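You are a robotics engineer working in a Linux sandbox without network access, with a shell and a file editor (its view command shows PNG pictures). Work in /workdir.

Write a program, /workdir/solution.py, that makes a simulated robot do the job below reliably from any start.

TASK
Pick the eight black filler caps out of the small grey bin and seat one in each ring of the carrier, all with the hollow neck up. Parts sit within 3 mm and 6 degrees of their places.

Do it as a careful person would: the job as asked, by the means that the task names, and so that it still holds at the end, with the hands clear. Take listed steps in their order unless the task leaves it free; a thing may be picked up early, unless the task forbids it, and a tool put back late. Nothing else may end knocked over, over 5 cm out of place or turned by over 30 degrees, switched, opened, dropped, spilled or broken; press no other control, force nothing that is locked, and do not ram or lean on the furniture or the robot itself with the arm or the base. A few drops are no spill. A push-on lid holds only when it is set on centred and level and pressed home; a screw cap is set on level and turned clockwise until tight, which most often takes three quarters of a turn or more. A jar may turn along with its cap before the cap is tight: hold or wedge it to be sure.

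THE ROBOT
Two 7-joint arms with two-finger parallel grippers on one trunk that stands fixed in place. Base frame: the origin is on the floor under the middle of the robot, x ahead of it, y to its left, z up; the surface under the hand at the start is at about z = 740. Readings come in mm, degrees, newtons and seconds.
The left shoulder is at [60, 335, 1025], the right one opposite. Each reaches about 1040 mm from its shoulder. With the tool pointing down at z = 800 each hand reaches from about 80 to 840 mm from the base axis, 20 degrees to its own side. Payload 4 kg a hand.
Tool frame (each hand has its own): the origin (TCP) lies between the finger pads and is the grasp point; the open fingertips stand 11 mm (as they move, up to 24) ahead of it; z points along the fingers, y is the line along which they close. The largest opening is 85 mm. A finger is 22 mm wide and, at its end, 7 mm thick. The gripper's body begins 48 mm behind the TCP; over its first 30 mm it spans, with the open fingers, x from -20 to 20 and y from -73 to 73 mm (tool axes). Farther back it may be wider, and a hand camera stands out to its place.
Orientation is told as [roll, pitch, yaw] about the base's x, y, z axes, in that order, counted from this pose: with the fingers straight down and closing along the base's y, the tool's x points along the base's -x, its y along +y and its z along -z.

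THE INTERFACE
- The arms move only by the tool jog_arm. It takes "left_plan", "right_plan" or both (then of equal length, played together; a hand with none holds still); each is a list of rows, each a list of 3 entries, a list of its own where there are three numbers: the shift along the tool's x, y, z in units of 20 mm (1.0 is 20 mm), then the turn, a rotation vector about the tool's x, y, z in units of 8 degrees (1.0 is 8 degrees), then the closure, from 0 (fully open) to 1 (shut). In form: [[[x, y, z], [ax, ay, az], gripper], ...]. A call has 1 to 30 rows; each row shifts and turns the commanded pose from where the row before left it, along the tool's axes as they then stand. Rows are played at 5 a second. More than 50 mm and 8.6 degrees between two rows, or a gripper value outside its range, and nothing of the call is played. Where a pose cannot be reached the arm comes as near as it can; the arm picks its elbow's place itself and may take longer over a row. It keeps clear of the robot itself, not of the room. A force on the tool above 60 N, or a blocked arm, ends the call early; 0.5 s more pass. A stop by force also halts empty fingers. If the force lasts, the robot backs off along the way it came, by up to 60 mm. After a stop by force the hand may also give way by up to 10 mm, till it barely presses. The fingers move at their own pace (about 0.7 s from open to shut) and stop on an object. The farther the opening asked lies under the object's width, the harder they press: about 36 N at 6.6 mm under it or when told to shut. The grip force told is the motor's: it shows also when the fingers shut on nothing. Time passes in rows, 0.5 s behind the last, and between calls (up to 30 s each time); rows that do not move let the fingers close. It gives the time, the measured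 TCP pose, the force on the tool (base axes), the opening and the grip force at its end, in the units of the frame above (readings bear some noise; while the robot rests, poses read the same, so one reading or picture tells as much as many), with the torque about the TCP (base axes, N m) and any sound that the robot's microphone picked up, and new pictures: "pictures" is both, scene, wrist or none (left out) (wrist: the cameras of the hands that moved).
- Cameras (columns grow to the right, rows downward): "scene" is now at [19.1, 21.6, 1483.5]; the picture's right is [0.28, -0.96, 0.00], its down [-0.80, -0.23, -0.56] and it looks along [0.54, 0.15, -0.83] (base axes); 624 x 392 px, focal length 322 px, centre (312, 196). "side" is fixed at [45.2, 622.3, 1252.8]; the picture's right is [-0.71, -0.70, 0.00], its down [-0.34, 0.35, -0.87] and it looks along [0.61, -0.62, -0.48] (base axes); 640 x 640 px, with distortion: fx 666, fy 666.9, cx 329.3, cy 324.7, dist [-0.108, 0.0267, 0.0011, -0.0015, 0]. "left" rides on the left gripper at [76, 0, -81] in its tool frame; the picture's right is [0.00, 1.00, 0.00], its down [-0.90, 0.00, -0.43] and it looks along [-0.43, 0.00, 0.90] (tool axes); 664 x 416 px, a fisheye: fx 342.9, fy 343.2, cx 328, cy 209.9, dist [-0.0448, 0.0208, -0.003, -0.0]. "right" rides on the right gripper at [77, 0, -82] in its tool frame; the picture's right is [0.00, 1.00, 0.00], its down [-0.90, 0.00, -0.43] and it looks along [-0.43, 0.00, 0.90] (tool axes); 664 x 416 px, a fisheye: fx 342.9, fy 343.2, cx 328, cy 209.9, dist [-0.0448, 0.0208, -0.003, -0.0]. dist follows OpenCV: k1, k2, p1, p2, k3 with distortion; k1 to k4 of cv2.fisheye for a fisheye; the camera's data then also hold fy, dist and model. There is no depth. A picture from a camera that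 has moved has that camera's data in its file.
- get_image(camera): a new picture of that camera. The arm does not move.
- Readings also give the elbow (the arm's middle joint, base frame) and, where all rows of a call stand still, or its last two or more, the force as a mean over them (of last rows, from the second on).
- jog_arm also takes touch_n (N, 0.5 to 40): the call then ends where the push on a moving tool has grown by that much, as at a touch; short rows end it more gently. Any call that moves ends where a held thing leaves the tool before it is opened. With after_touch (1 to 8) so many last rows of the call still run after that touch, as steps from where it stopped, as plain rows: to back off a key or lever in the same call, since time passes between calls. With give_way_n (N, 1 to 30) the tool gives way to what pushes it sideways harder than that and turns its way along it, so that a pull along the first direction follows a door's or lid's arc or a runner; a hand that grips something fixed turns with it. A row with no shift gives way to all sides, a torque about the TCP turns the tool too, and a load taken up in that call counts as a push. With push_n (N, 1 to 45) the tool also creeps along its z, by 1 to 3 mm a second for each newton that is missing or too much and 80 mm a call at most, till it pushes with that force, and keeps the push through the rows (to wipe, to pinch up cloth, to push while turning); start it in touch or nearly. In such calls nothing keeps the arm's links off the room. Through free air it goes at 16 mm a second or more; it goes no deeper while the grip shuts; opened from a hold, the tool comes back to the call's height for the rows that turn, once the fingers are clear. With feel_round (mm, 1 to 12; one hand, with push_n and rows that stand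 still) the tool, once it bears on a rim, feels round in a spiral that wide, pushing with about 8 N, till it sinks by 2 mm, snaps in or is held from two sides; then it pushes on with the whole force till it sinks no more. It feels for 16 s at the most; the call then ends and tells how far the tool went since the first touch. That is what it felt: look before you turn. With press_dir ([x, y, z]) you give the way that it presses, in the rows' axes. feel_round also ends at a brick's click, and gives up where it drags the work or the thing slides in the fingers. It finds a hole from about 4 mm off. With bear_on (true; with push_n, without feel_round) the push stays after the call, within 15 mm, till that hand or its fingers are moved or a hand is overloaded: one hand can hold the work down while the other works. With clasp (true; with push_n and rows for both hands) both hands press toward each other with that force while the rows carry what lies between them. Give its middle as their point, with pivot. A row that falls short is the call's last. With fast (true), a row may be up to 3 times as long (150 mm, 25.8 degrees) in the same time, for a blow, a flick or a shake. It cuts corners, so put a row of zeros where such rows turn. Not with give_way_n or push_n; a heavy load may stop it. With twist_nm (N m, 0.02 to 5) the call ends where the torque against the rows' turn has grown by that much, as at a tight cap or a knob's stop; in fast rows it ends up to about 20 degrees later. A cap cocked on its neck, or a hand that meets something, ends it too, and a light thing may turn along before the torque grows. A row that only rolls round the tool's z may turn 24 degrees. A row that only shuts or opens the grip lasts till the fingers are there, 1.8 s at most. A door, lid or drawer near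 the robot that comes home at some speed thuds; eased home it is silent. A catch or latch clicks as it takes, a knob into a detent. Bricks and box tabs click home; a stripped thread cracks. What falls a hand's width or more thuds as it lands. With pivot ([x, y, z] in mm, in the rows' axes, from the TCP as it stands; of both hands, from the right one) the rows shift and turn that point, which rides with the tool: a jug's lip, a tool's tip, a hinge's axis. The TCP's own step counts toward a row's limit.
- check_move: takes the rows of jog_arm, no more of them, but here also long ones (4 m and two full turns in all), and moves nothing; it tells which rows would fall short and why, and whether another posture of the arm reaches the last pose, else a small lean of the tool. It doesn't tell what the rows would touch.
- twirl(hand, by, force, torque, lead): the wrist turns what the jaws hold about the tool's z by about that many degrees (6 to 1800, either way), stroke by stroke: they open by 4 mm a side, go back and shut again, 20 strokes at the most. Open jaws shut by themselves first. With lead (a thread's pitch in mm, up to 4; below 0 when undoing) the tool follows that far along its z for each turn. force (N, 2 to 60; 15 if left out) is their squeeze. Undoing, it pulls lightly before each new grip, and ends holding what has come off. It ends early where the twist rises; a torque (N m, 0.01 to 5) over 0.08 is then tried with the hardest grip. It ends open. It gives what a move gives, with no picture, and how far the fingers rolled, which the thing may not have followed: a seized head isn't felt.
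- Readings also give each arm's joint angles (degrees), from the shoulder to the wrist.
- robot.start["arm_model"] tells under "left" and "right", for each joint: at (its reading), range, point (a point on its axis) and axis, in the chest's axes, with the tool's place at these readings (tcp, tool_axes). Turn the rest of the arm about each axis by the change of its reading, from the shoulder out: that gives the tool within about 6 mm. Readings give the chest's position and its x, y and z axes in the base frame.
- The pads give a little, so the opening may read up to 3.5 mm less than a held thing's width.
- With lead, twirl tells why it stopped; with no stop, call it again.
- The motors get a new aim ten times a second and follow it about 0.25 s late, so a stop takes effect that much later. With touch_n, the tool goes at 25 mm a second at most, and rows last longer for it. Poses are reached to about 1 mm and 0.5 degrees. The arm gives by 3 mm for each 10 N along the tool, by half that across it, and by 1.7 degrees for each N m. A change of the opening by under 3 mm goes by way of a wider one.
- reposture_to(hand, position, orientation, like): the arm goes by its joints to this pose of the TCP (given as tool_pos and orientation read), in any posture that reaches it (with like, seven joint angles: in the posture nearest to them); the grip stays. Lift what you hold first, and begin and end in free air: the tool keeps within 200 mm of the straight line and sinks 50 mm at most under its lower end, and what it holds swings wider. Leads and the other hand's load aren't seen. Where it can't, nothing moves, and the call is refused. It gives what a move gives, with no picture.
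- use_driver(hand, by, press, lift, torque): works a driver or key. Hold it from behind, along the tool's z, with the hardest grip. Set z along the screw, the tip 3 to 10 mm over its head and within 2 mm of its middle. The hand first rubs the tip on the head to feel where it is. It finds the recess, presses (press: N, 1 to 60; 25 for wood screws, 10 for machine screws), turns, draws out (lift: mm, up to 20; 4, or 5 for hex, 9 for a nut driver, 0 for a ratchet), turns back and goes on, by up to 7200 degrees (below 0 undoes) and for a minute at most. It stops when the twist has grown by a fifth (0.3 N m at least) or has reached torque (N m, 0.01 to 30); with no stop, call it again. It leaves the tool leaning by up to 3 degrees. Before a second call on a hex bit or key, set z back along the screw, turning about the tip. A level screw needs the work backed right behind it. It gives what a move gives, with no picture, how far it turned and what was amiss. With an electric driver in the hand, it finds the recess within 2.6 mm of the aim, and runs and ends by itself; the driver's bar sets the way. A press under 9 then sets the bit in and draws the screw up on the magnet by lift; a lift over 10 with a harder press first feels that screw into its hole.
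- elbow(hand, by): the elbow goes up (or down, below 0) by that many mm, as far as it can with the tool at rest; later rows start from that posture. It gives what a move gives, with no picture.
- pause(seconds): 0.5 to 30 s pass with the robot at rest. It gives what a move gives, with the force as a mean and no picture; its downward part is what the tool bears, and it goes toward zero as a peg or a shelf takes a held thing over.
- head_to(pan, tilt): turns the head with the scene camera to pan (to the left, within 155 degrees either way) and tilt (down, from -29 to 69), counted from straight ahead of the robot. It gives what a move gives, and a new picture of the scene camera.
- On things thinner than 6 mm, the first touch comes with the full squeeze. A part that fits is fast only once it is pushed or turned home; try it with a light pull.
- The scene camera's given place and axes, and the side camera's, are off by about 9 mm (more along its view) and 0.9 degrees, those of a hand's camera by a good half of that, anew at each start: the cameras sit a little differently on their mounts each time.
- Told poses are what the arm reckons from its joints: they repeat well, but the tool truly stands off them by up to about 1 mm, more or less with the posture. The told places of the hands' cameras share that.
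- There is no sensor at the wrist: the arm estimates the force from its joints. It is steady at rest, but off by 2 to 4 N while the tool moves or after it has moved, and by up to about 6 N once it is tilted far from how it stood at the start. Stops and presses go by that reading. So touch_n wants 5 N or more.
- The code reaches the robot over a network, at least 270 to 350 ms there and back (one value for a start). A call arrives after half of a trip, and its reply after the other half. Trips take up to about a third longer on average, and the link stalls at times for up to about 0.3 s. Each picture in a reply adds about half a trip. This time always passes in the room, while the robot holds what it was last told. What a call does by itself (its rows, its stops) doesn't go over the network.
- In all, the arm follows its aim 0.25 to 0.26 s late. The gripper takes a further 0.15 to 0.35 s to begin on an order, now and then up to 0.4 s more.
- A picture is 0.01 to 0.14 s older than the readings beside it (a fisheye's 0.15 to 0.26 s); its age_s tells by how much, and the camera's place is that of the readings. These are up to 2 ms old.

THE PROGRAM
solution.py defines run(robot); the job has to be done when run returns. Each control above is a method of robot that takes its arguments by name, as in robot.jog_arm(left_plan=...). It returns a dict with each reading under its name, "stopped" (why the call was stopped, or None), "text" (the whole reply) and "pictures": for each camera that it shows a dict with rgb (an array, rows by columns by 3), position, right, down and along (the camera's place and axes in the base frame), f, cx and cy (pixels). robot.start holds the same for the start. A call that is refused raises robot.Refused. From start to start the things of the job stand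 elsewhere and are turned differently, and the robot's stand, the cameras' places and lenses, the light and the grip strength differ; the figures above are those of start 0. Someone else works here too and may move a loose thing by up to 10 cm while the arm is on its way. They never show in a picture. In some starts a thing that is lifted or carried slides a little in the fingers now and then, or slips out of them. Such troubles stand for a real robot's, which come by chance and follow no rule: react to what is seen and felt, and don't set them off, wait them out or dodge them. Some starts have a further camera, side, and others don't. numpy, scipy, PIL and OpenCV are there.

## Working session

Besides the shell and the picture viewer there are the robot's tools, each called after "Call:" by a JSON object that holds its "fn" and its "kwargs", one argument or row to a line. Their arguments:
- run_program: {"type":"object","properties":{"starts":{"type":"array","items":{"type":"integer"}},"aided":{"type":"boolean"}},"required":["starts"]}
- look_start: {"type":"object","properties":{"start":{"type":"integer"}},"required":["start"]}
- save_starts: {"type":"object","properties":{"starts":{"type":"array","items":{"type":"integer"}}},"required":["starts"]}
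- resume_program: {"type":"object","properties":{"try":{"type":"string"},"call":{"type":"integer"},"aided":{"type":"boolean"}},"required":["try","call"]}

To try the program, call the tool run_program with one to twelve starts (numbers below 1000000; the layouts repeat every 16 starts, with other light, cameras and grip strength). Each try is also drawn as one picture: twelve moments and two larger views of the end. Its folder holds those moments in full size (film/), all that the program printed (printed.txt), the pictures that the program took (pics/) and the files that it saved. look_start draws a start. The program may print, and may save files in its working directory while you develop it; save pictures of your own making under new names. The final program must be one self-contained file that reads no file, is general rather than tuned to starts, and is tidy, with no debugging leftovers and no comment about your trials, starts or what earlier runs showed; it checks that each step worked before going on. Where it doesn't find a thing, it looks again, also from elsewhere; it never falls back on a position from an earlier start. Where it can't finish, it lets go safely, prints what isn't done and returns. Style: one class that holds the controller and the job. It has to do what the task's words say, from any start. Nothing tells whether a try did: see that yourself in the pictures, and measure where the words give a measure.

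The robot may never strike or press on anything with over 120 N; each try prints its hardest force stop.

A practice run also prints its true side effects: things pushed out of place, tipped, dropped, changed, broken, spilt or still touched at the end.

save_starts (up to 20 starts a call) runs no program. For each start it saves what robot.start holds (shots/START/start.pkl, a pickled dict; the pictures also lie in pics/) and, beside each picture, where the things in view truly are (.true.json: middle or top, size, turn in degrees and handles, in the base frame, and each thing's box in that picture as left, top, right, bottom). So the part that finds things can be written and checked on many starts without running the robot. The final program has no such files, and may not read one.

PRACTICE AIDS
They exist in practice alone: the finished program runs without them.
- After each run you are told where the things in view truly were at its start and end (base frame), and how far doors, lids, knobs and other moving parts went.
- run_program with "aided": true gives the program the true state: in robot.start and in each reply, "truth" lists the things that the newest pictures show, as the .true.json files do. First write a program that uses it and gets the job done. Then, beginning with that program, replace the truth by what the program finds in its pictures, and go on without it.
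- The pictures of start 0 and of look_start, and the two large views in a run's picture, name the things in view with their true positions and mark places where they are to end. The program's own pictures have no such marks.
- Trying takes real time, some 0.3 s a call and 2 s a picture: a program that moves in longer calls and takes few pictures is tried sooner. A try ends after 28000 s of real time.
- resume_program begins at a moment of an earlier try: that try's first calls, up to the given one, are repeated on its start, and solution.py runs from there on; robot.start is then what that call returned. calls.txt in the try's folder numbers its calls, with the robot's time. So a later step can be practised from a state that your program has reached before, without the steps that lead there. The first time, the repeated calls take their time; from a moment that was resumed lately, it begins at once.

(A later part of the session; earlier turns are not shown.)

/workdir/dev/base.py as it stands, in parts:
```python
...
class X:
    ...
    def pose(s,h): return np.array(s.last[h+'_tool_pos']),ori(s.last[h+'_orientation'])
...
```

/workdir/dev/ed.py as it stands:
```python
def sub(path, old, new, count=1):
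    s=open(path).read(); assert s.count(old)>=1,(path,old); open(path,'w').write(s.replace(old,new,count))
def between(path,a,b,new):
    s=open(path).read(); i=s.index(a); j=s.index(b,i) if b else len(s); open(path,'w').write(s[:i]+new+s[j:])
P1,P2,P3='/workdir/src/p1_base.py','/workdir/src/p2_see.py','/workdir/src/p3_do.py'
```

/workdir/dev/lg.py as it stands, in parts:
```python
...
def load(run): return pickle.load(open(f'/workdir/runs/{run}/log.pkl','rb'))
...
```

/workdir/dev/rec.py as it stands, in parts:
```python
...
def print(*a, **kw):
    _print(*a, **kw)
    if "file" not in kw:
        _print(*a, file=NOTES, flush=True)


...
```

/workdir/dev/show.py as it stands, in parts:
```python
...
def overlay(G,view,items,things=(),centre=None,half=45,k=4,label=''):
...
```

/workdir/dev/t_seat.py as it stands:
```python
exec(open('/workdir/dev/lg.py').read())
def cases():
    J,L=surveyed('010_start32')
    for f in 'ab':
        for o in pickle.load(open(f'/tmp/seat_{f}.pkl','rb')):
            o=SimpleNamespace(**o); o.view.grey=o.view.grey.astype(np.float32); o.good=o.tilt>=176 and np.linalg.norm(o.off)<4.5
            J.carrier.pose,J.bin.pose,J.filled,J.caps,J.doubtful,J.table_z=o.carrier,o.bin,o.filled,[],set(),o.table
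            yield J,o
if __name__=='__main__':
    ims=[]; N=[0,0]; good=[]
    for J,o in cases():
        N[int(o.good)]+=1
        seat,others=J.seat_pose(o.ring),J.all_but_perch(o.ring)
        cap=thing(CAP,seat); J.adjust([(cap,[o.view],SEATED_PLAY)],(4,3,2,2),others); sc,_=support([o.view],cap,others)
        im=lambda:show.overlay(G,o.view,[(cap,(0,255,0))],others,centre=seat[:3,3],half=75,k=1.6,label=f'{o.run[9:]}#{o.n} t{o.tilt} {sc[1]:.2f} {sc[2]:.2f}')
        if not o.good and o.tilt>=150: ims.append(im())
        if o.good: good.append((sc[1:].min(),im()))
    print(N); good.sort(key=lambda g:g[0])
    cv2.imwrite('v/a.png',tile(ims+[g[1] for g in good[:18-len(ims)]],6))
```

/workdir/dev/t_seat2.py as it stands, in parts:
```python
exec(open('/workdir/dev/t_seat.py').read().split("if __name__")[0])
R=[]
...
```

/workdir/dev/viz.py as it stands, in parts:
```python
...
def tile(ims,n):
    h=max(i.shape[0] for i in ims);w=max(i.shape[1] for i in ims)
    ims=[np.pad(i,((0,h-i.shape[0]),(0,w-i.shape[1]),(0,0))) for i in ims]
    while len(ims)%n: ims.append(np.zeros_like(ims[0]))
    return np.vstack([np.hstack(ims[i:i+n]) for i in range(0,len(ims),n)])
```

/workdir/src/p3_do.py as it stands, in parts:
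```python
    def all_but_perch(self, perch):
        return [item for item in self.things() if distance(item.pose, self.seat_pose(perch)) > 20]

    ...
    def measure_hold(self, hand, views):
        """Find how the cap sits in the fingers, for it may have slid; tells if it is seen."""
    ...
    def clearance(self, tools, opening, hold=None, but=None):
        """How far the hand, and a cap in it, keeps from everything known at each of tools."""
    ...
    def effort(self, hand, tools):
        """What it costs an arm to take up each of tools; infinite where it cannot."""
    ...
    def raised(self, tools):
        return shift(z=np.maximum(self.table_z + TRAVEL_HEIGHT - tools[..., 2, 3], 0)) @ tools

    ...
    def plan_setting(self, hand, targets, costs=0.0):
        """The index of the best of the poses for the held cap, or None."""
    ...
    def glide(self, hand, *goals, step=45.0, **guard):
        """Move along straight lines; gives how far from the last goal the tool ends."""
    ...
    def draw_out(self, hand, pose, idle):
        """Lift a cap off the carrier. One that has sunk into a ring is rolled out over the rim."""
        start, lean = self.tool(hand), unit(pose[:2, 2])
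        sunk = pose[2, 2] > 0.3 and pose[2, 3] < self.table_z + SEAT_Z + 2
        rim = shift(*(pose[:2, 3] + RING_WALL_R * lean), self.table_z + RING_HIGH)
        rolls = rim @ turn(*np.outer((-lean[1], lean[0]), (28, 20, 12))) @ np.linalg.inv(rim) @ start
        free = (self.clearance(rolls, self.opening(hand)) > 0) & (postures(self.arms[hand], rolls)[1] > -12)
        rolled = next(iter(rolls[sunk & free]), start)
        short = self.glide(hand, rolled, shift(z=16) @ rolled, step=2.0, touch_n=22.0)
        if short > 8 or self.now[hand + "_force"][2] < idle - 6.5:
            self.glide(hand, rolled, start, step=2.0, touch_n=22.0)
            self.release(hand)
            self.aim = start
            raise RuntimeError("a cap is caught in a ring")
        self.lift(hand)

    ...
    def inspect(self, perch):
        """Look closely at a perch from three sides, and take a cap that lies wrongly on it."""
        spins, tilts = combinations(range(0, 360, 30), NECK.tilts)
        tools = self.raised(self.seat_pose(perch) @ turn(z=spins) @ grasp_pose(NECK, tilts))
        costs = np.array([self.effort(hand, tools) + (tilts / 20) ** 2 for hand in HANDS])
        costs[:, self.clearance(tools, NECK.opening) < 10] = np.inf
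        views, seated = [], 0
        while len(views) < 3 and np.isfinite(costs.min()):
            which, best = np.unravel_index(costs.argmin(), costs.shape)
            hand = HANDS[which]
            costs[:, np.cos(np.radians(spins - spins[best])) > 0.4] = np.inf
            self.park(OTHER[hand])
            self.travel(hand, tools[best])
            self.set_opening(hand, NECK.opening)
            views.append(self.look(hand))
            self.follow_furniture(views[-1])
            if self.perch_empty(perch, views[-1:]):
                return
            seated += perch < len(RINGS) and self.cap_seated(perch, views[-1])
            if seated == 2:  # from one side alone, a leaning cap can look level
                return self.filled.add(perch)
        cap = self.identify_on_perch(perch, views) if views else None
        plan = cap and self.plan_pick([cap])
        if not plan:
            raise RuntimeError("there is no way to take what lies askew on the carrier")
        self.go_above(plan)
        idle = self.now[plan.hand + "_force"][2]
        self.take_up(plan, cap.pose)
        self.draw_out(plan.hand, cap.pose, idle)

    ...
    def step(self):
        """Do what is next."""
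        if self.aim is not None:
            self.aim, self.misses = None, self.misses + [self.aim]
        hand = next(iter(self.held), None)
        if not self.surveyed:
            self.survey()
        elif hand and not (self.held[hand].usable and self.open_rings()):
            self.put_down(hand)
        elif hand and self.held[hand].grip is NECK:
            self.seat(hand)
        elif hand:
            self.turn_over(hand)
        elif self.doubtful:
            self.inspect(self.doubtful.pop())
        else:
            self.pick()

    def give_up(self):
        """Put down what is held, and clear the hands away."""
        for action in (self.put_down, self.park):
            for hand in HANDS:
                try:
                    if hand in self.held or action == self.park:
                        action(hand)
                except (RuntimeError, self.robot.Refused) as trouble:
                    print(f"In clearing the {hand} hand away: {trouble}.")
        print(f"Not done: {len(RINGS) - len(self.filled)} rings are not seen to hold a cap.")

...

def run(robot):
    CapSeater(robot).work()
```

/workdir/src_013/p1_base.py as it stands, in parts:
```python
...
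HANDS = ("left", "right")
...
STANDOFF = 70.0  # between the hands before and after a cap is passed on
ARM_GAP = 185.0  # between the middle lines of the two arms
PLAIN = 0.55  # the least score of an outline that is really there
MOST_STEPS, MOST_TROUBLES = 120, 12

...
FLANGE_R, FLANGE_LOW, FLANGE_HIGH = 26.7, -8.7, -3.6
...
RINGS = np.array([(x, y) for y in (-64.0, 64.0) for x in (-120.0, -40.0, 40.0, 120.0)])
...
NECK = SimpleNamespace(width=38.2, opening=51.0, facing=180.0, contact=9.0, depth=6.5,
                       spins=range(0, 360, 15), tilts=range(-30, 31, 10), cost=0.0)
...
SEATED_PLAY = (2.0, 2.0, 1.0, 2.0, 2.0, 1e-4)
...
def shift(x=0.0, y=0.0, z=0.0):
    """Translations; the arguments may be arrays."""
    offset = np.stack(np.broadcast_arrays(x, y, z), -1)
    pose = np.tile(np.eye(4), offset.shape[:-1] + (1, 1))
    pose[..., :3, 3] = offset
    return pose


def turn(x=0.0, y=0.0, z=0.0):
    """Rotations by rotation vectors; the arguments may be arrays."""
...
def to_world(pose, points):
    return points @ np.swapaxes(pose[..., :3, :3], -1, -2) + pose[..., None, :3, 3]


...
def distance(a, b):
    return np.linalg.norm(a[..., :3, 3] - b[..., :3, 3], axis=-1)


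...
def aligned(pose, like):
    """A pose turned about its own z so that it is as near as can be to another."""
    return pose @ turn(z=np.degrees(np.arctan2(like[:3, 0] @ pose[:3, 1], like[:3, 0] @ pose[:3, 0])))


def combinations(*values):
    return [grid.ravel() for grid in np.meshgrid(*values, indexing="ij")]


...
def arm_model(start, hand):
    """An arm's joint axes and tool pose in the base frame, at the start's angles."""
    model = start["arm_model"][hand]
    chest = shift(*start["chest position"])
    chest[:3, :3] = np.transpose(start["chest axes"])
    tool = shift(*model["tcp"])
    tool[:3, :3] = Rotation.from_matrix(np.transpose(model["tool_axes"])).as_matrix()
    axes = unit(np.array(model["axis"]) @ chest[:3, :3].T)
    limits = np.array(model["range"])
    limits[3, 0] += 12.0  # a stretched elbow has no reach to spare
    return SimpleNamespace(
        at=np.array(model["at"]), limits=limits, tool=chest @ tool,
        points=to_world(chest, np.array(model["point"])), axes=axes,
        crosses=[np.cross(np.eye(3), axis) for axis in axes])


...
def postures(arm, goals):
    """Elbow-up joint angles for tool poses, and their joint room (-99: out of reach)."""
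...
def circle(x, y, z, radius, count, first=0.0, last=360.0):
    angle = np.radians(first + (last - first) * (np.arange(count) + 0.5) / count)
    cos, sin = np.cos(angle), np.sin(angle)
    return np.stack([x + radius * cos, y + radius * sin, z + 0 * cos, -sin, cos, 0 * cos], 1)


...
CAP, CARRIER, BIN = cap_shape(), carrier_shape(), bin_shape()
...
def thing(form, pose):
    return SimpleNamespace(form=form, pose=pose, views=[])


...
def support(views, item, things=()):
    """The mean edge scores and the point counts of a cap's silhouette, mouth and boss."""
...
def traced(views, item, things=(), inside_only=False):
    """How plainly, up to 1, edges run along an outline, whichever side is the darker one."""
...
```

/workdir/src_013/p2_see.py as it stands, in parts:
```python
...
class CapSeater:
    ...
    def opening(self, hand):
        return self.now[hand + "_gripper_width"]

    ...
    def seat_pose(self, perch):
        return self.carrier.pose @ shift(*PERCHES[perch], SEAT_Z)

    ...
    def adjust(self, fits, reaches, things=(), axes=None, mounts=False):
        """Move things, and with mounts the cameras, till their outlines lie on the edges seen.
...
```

```bash
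cd /workdir && ls runs/025_start200 && cat > dev/ends.py <<'E'
exec(open('/workdir/dev/lg.py').read())
import glob
for d in sorted(glob.glob(f'runs/{sys.argv[1]}_*')):
    L=load(d[5:]); last={}
    caps=[];car=None
    for name,kw,r in L[-40:]:
        if isinstance(r,str) or not r.get('pictures'): continue
        T=r.get('truth') or []
        c=[t for t in T if t['name']=='black filler cap']
        k=[t for t in T if t['name']=='ring carrier']
        if k: car=k[0]
        if len(c)>=len(caps): caps=c
    P=to_world(shift(*car['centre'][:2],0)@turn(z=car['yaw']),np.c_[RINGS,np.zeros(8)])[:,:2]
    e=[np.linalg.norm(P-np.array(t['centre'][:2]),axis=1).min() for t in caps]
    notes=open(d+'/notes.txt').read()
    print(d[5:],len(caps),'max off %.1f'%max(e),'tilts',min(t['tilt'] for t in caps),'troubles',notes.count('Looking again'),'HOLD',notes.count('HOLD'),'RING',notes.count('RING'),'INSPECT',notes.count('INSPECT'),'put_down',notes.count('put_down'),'REFUSED',notes.count('REFUSED'),'stopped',notes.count('stopped'),'reach',notes.count('out of reach'))
E
python3 dev/ends.py 025; grep -h -E "HOLD|RING|INSPECT|put_down|stopped|reach|gone" runs/025_*/notes.txt | cut -c1-200
```

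```text
calls.txt
film
film.png
log.pkl
marks.pkl
notes.txt
pics
printed.txt
solution.py
025_start200 8 max off 1.5 tilts 180 troubles 0 HOLD 0 RING 0 INSPECT 3 put_down 0 REFUSED 0 stopped 0 reach 0
025_start201 8 max off 1.1 tilts 180 troubles 0 HOLD 0 RING 0 INSPECT 3 put_down 0 REFUSED 0 stopped 0 reach 0
025_start202 8 max off 1.2 tilts 180 troubles 0 HOLD 0 RING 0 INSPECT 2 put_down 0 REFUSED 0 stopped 0 reach 0
025_start203 8 max off 1.5 tilts 180 troubles 0 HOLD 0 RING 2 INSPECT 2 put_down 0 REFUSED 0 stopped 0 reach 0
025_start204 8 max off 1.4 tilts 180 troubles 0 HOLD 0 RING 1 INSPECT 4 put_down 0 REFUSED 0 stopped 0 reach 0
025_start205 8 max off 2.3 tilts 180 troubles 0 HOLD 1 RING 1 INSPECT 1 put_down 0 REFUSED 1 stopped 0 reach 0
025_start206 8 max off 1.4 tilts 180 troubles 0 HOLD 0 RING 0 INSPECT 2 put_down 0 REFUSED 0 stopped 0 reach 0
025_start207 8 max off 1.4 tilts 180 troubles 0 HOLD 0 RING 1 INSPECT 2 put_down 0 REFUSED 0 stopped 0 reach 0
025_start208 8 max off 1.3 tilts 180 troubles 0 HOLD 0 RING 0 INSPECT 0 put_down 0 REFUSED 0 stopped 0 reach 0
025_start209 8 max off 1.3 tilts 180 troubles 0 HOLD 1 RING 0 INSPECT 2 put_down 0 REFUSED 1 stopped 0 reach 0
025_start210 8 max off 2.0 tilts 180 troubles 0 HOLD 1 RING 0 INSPECT 0 put_down 1 REFUSED 0 stopped 1 reach 0
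025_start211 8 max off 1.3 tilts 180 troubles 0 HOLD 0 RING 0 INSPECT 1 put_down 0 REFUSED 0 stopped 0 reach 0
[262s #124]   look_at gone
[520s #238] INSPECT 9
[530s #243] INSPECT 10
[535s #247] INSPECT 3
[494s #229] INSPECT 0
[516s #239] INSPECT 8
[521s #243] INSPECT 4
[495s #230] INSPECT 10
[506s #235] INSPECT 3
[153s #71]   RING 2 amiss err [ 0.8 -1.2  1.1] tilt 180/180
[153s #71] INSPECT 2
[490s #236]   RING 6 amiss err [ 0.4 -0.7  0.3] tilt 180/180
[490s #236] INSPECT 6
[246s #114]   RING 7 amiss err [ 0.4 -0.3  0.7] tilt 180/180
[246s #114] INSPECT 7
[525s #239] INSPECT 0
[547s #249] INSPECT 1
[562s #258] INSPECT 4
[142s #66]   HOLD 2.3 [-0.5  0.1  1. ] -4.8 traced [0.74] err [-0.1  1.6 -2. ] tilt 175/179
[150s #71]   RING 1 amiss err [ 0.5 -0.   0.1] tilt 180/180
[150s #71] INSPECT 1
[518s #231] INSPECT 3
[538s #240] INSPECT 7
[167s #73]   RING 2 amiss err [-1.8  0.2  0.5] tilt 180/180
[167s #73] INSPECT 2
[206s #91]   look_at gone
[549s #248] INSPECT 7
[335s #147]   HOLD 3.1 [0.4 0.1 2.9] -0.8 traced [0.91] err [-0.3  0.4  0.4] tilt 179/179
[519s #234] INSPECT 10
[533s #239] INSPECT 3
[400s #178] put_down right
[409s #182]   HOLD 99.0 [0.1 0.1 0.2] -0.0 traced [0.9] err [-0.5 -1.4  0.5] tilt 180/180
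   #183 jog_arm stopped in row 27 (right hand): the force on the tool changed by as much as was asked; the
[530s #236] INSPECT 5
```

View /workdir/runs/025_start209/film.png

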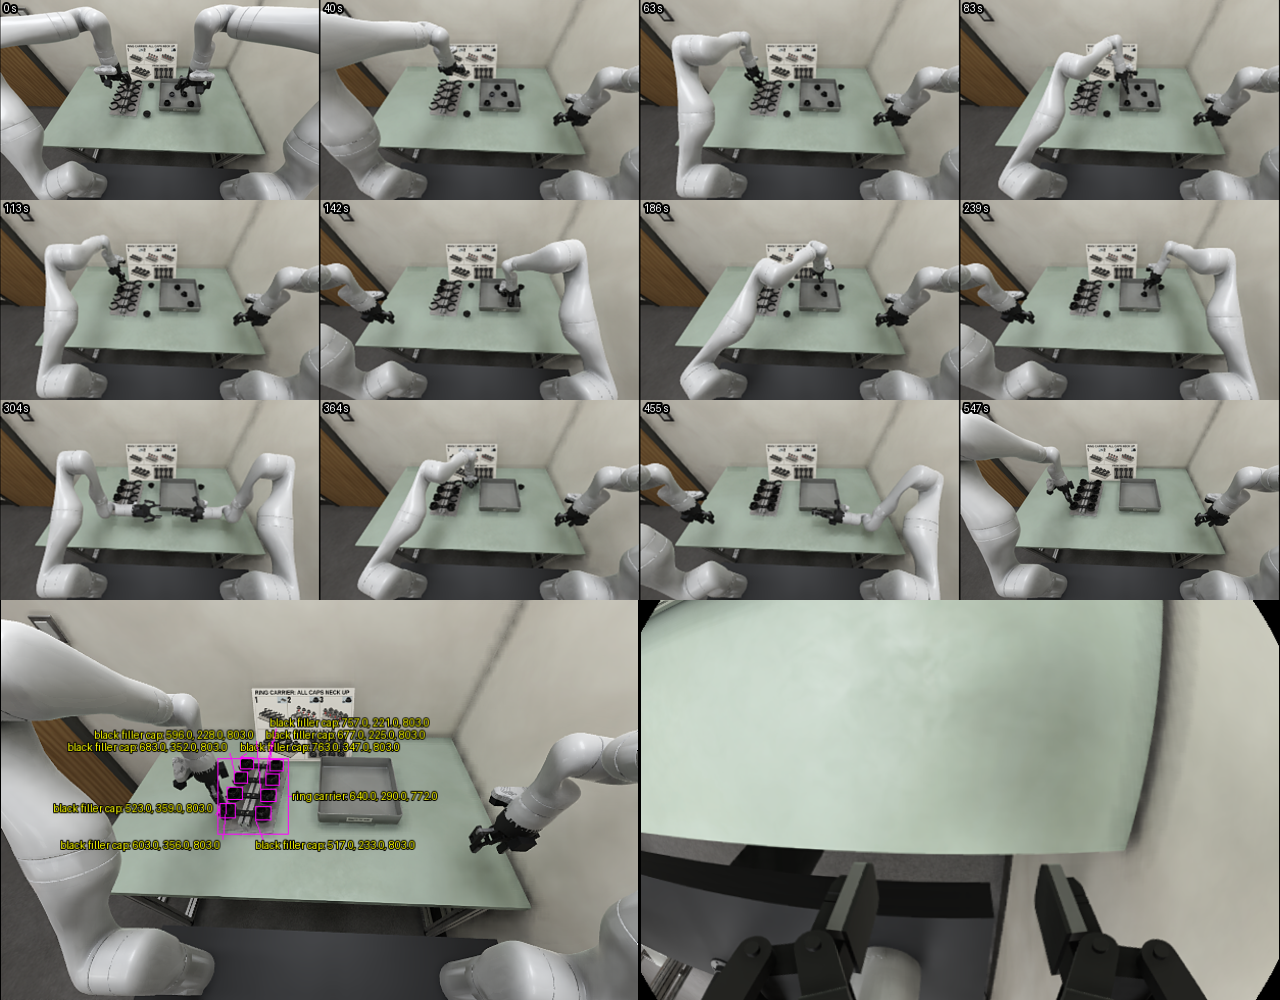

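```bash
cd /workdir && cp /tmp/seat_b.pkl /tmp/seat_b0.pkl && time python3 dev/seat_cases.py c $(cd runs; ls -d 025_*) && cat > dev/t_seat3.py <<'E'
exec(open('/workdir/dev/t_seat.py').read().split("if __name__")[0].replace("for f in 'ab'","for f in 'c'"))
ims=[];n=0
for J,o in cases():
    n+=1
    seat,others=J.seat_pose(o.ring),J.all_but_perch(o.ring)
    cap=thing(CAP,seat); J.adjust([(cap,[o.view],SEATED_PLAY)],(4,3,2,2),others); sc,cn=support([o.view],cap,others)
    tr=traced([o.view],cap,inside_only=True)
    if o.was=='RING' or sc[1]<0.62 or sc[2]<0.45:
        print(o.run,o.n,o.was,sc.round(2),cn,round(distance(cap.pose,seat),1),round(tr,2))
        ims.append(show.overlay(G,o.view,[(cap,(0,255,0))],others,centre=seat[:3,3],half=75,k=1.6,label=f'{o.run[9:]}#{o.n} {o.was} {sc[1]:.2f} {sc[2]:.2f}'))
print(n)
cv2.imwrite('v/a.png',tile(ims,5))
E
python3 dev/t_seat3.py
```

```text
025_start201 113 ring [0.  0.6 0.7] [ 0. 32. 26.] 1.1 0.74
025_start203 71 RING [0.  0.1 0.7] [ 0. 32. 26.] 0.3 0.62
025_start203 236 RING [0.  0.5 0.8] [ 0. 32. 26.] 0.9 0.71
025_start204 114 RING [0.  0.6 0.6] [ 0. 32. 26.] 0.3 0.74
025_start205 71 RING [0.  0.5 0.5] [ 0. 32. 26.] 0.3 0.69
025_start205 79 ring [0.  0.6 0.9] [ 0. 32. 26.] 0.4 0.66
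025_start205 116 ring [0.  0.6 0.9] [ 0. 32. 26.] 0.3 0.68
025_start205 195 ring [0.  0.6 0.8] [ 0. 32. 26.] 0.1 0.68
025_start206 50 ring [0.  0.6 0.6] [ 0. 32. 26.] 0.3 0.61
025_start207 73 RING [0.  0.3 0.4] [ 0. 32. 26.] 0.1 0.61
025_start211 99 ring [0.  0.6 0.9] [ 0. 32. 26.] 0.1 0.74
130
real	1m59.468s
user	1m59.045s
sys	0m3.023s
```

View /workdir/v/a.png

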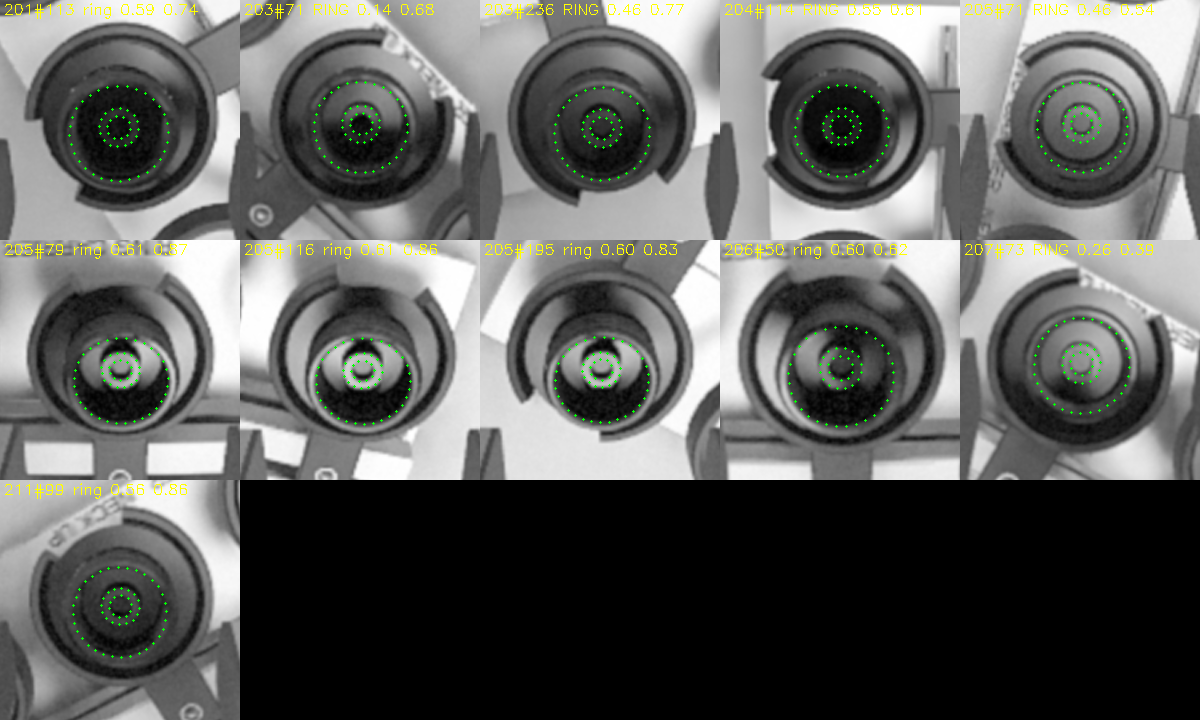

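```bash
cd /workdir && cp -r src src_014 && sed -n 312,342p src/p1_base.py && cat src/p1_base.py src/p2_see.py src/p3_do.py > /tmp/s.py && python3 - <<'E'
import re,ast,collections
s=open('/tmp/s.py').read()
for i,l in enumerate(s.split('\n'),1):
    if len(l)>100: print(i,len(l),l)
t=ast.parse(s)
names=set()
for n in t.body:
    if isinstance(n,ast.Assign):
        for x in ast.walk(n.targets[0]):
            if isinstance(x,ast.Name): names.add(x.id)
    elif isinstance(n,ast.FunctionDef): names.add(n.name)
    elif isinstance(n,ast.ClassDef): names|={m.name for m in n.body if isinstance(m,ast.FunctionDef)}
    elif isinstance(n,(ast.Import,ast.ImportFrom)): names|={a.asname or a.name for a in n.names}
for n in sorted(names):
    if len(re.findall(r'\b'+n+r'\b',s))<2: print('unused',n)
# unused locals
for f in ast.walk(t):
    if isinstance(f,ast.FunctionDef):
        st=collections.Counter(); ld=collections.Counter()
        for x in ast.walk(f):
            if isinstance(x,ast.Name): (st if isinstance(x.ctx,ast.Store) else ld)[x.id]+=1
        for a in f.args.args: st[a.arg]+=1
        u=[k for k in st if k not in ld and k not in('_','self')]
        if u: print(f.name,u)
E
```

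```text
    return shape(boxes=gripper_shape(opening).boxes[:2], edges=edges)


def hand_spheres(opening):
    """Spheres (x, y, z, radius) in the tool frame that outline the hand and its camera."""
    spheres = []
    for low, high in gripper_shape(opening).boxes:
        for x, y in zip(*combinations((low[0], high[0]), (low[1], high[1]))):
            spheres += [(x, y, z, 0) for z in np.linspace(low[2], high[2], 7)]
        for x in (low[0], high[0]):
            count = int((high[1] - low[1]) / 7) + 2
            spheres += [(x, y, high[2], 0) for y in np.linspace(low[1], high[1], count)[1:-1]]
    spheres += [(0, 0, z, 48) for z in range(-100, -320, -35)]
    spheres += [(80, 0, -92, 32), (50, 0, -115, 25), (-50, 0, -115, 30),
                (52, -25, -165, 30), (52, 25, -165, 30)]
    return np.array(spheres, float)


CAP, CARRIER, BIN = cap_shape(), carrier_shape(), bin_shape()
CARRIER_BASE = shape(boxes=[((-165, -100, 0), (165, 100, 6)), ((-150, -20, 6), (150, 20, 46))])
CAP_BULK = shape([(0, 0, -CAP_END, FLANGE_LOW, 0, 21)] + CAP.tubes)


def grasp_pose(grip, tilt):
    """The tool's pose in a cap's frame; tilted, the pads' low corners keep their height."""
    aside = (grip not in LIPS) * 6.0 * np.sin(np.radians(tilt))
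    return (shift(z=grip.contact) @ turn(y=grip.facing + tilt)
            @ shift(aside, 0, grip.depth - np.abs(aside) - fingertip(grip.width)))


def backed_off(tools, length):
133 102     return pose @ turn(z=np.degrees(np.arctan2(like[:3, 0] @ pose[:3, 1], like[:3, 0] @ pose[:3, 0])))
957 102         points = to_world(seat, np.vstack([circle(0, 0, FLANGE_HIGH, r, 12) for r in (5, 12)])[:, :3])
1016 101         """Look at the table from above, and from elsewhere while a cap or a way to it is missing."""
1083 102             near = low & (np.linalg.norm(points - item.pose[:3, 3], axis=-1) - radii < form.size + 25)
1155 104                     total = cost + self.effort(hand, tools) + self.effort(hand, high) + 5 * (1 - direct)
1339 101         rolls = rim @ turn(*np.outer((-lean[1], lean[0]), (28, 20, 12))) @ np.linalg.inv(rim) @ start
1340 108         free = (self.clearance(rolls, self.opening(hand)) > 0) & (postures(self.arms[hand], rolls)[1] > -12)
1388 101             if self.glide(taker, cap @ shift(z=40) @ grasp, cap @ grasp, step=5.0, touch_n=10.0) > 3:
1416 101             if not self.measure_hold(hand, [view]) or self.plan_setting(hand, seats[[best]]) is None:
1470 103         costs = np.hypot(x - 480, y) / 100 + np.where(room > 45, np.maximum(85 - room, 0) / 10, np.inf)
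1475 103         best = self.plan_setting(hand, targets, np.tile(costs[index] + 3 * np.maximum(rest - 1, 0), 2))
unused __init__
```

```bash
cd /workdir && python3 - <<'E'
exec(open('dev/ed.py').read())
sub(P1,"""    return pose @ turn(z=np.degrees(np.arctan2(like[:3, 0] @ pose[:3, 1], like[:3, 0] @ pose[:3, 0])))
""","""    x, y = like[:3, 0] @ pose[:3, :2]
    return pose @ turn(z=np.degrees(np.arctan2(y, x)))
""")
sub(P1,"""ARM_GAP = 185.0  # between the middle lines of the two arms
""","""ARM_GAP = 185.0  # between the middle lines of the two arms
ELBOW_MARGIN = 12.0  # a stretched elbow has no reach to spare
""")
sub(P1,"""    limits[3, 0] += 12.0  # a stretched elbow has no reach to spare
""","""    limits[3, 0] += ELBOW_MARGIN
""")
sub(P3,"""        points = to_world(seat, np.vstack([circle(0, 0, FLANGE_HIGH, r, 12) for r in (5, 12)])[:, :3])
        light = []
""","""        middle = np.vstack([circle(0, 0, FLANGE_HIGH, radius, 12) for radius in (5, 12)])
        points, light = to_world(seat, middle[:, :3]), []
""")
sub(P3,'''"""Look at the table from above, and from elsewhere while a cap or a way to it is missing."""''','''"""Look at the table from above, from more places while a cap or a way to it is missing."""''')
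sub(P3,"""            near = low & (np.linalg.norm(points - item.pose[:3, 3], axis=-1) - radii < form.size + 25)
""","""            apart = np.linalg.norm(points - item.pose[:3, 3], axis=-1) - radii - form.size
            near = low & (apart < 25)
""")
sub(P3,"""                    total = cost + self.effort(hand, tools) + self.effort(hand, high) + 5 * (1 - direct)
""","""                    total = (cost + self.effort(hand, tools) + self.effort(hand, high)
                             + 5 * (1 - direct))
""")
between(P3,"        rolls = rim @ turn(","        short = self.glide(hand, rolled","""        rolls = turn(*np.outer((-lean[1], lean[0]), (28, 20, 12)))
        rolls = rim @ rolls @ np.linalg.inv(rim) @ start
        free = self.clearance(rolls, self.opening(hand)) > 0
        reached = postures(self.arms[hand], rolls)[1] > -ELBOW_MARGIN
        rolled = next(iter(rolls[sunk & free & reached]), start)
""")
sub(P3,"""            if self.glide(taker, cap @ shift(z=40) @ grasp, cap @ grasp, step=5.0, touch_n=10.0) > 3:
""","""            if self.glide(taker, *cap @ shift(z=[40, 0]) @ grasp, step=5.0, touch_n=10.0) > 3:
""")
sub(P3,"""            if not self.measure_hold(hand, [view]) or self.plan_setting(hand, seats[[best]]) is None:
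                return
""","""            seen = self.measure_hold(hand, [view])
            if not seen or self.plan_setting(hand, seats[[best]]) is None:
                return
""")
sub(P3,"""        costs = np.hypot(x - 480, y) / 100 + np.where(room > 45, np.maximum(85 - room, 0) / 10, np.inf)
""","""        costs = np.hypot(x - 480, y) / 100 + np.maximum(85 - room, 0) / 10
        costs[room <= 45] = np.inf
""")
sub(P3,"""        best = self.plan_setting(hand, targets, np.tile(costs[index] + 3 * np.maximum(rest - 1, 0), 2))
""","""        costs = np.tile(costs[index] + 3 * np.maximum(rest - 1, 0), 2)
        best = self.plan_setting(hand, targets, costs)
""")
sub(P3,"""        spins, tilts = combinations(range(0, 360, 30), NECK.tilts)
        tools = self.raised(self.seat_pose(perch)""","""        self.doubtful.remove(perch)
        spins, tilts = combinations(range(0, 360, 30), NECK.tilts)
        tools = self.raised(self.seat_pose(perch)""")
sub(P3,"self.inspect(self.doubtful.pop())","self.inspect(min(self.doubtful))")
sub(P3,"""                return self.filled.add(perch)
""","""                self.filled.add(perch)
                return
""")
between(P3,"    def give_up(self):","def run(robot):",'''    def clear_away(self):
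        """Put down what is still held, and move both hands out of the way."""
        for action, hands in ((self.put_down, list(self.held)), (self.park, HANDS)):
            for hand in hands:
                try:
                    action(hand)
                except (RuntimeError, self.robot.Refused) as trouble:
                    print(f"In clearing the {hand} hand away: {trouble}.")

    def work(self):
        troubles = 0
        for _ in range(MOST_STEPS):
            try:
                self.step()
            except (RuntimeError, self.robot.Refused) as trouble:
                print(f"Looking again: {trouble}.")
                self.surveyed, troubles = False, troubles + 1
            if self.surveyed and len(self.filled) == len(RINGS) or troubles > MOST_TROUBLES:
                break
        self.clear_away()
        if len(self.filled) < len(RINGS):
            print(f"Not done: {len(RINGS) - len(self.filled)} rings are not seen to hold a cap.")
        else:
            print("Done: all caps were seen to sit in their rings.")


''')
E
dev/build.sh; awk 'length>100' src/*.py; python3 - <<'E'
import numpy as np
exec(open('/workdir/src/p1_base.py').read())
a=turn(10,20,30); b=turn(-5,8,100)
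old=a @ turn(z=np.degrees(np.arctan2(b[:3, 0] @ a[:3, 1], b[:3, 0] @ a[:3, 0])))
print(np.abs(old-aligned(a,b)).max())
g=turn(3,4,5)@shift(1,2,3); x=list(a@shift(z=[40,0])@g); print(np.abs(x[0]-a@shift(z=40)@g).max(), np.abs(x[1]-a@g).max())
E
```

```text
1723 solution.py
0.0
0.0 0.0
```

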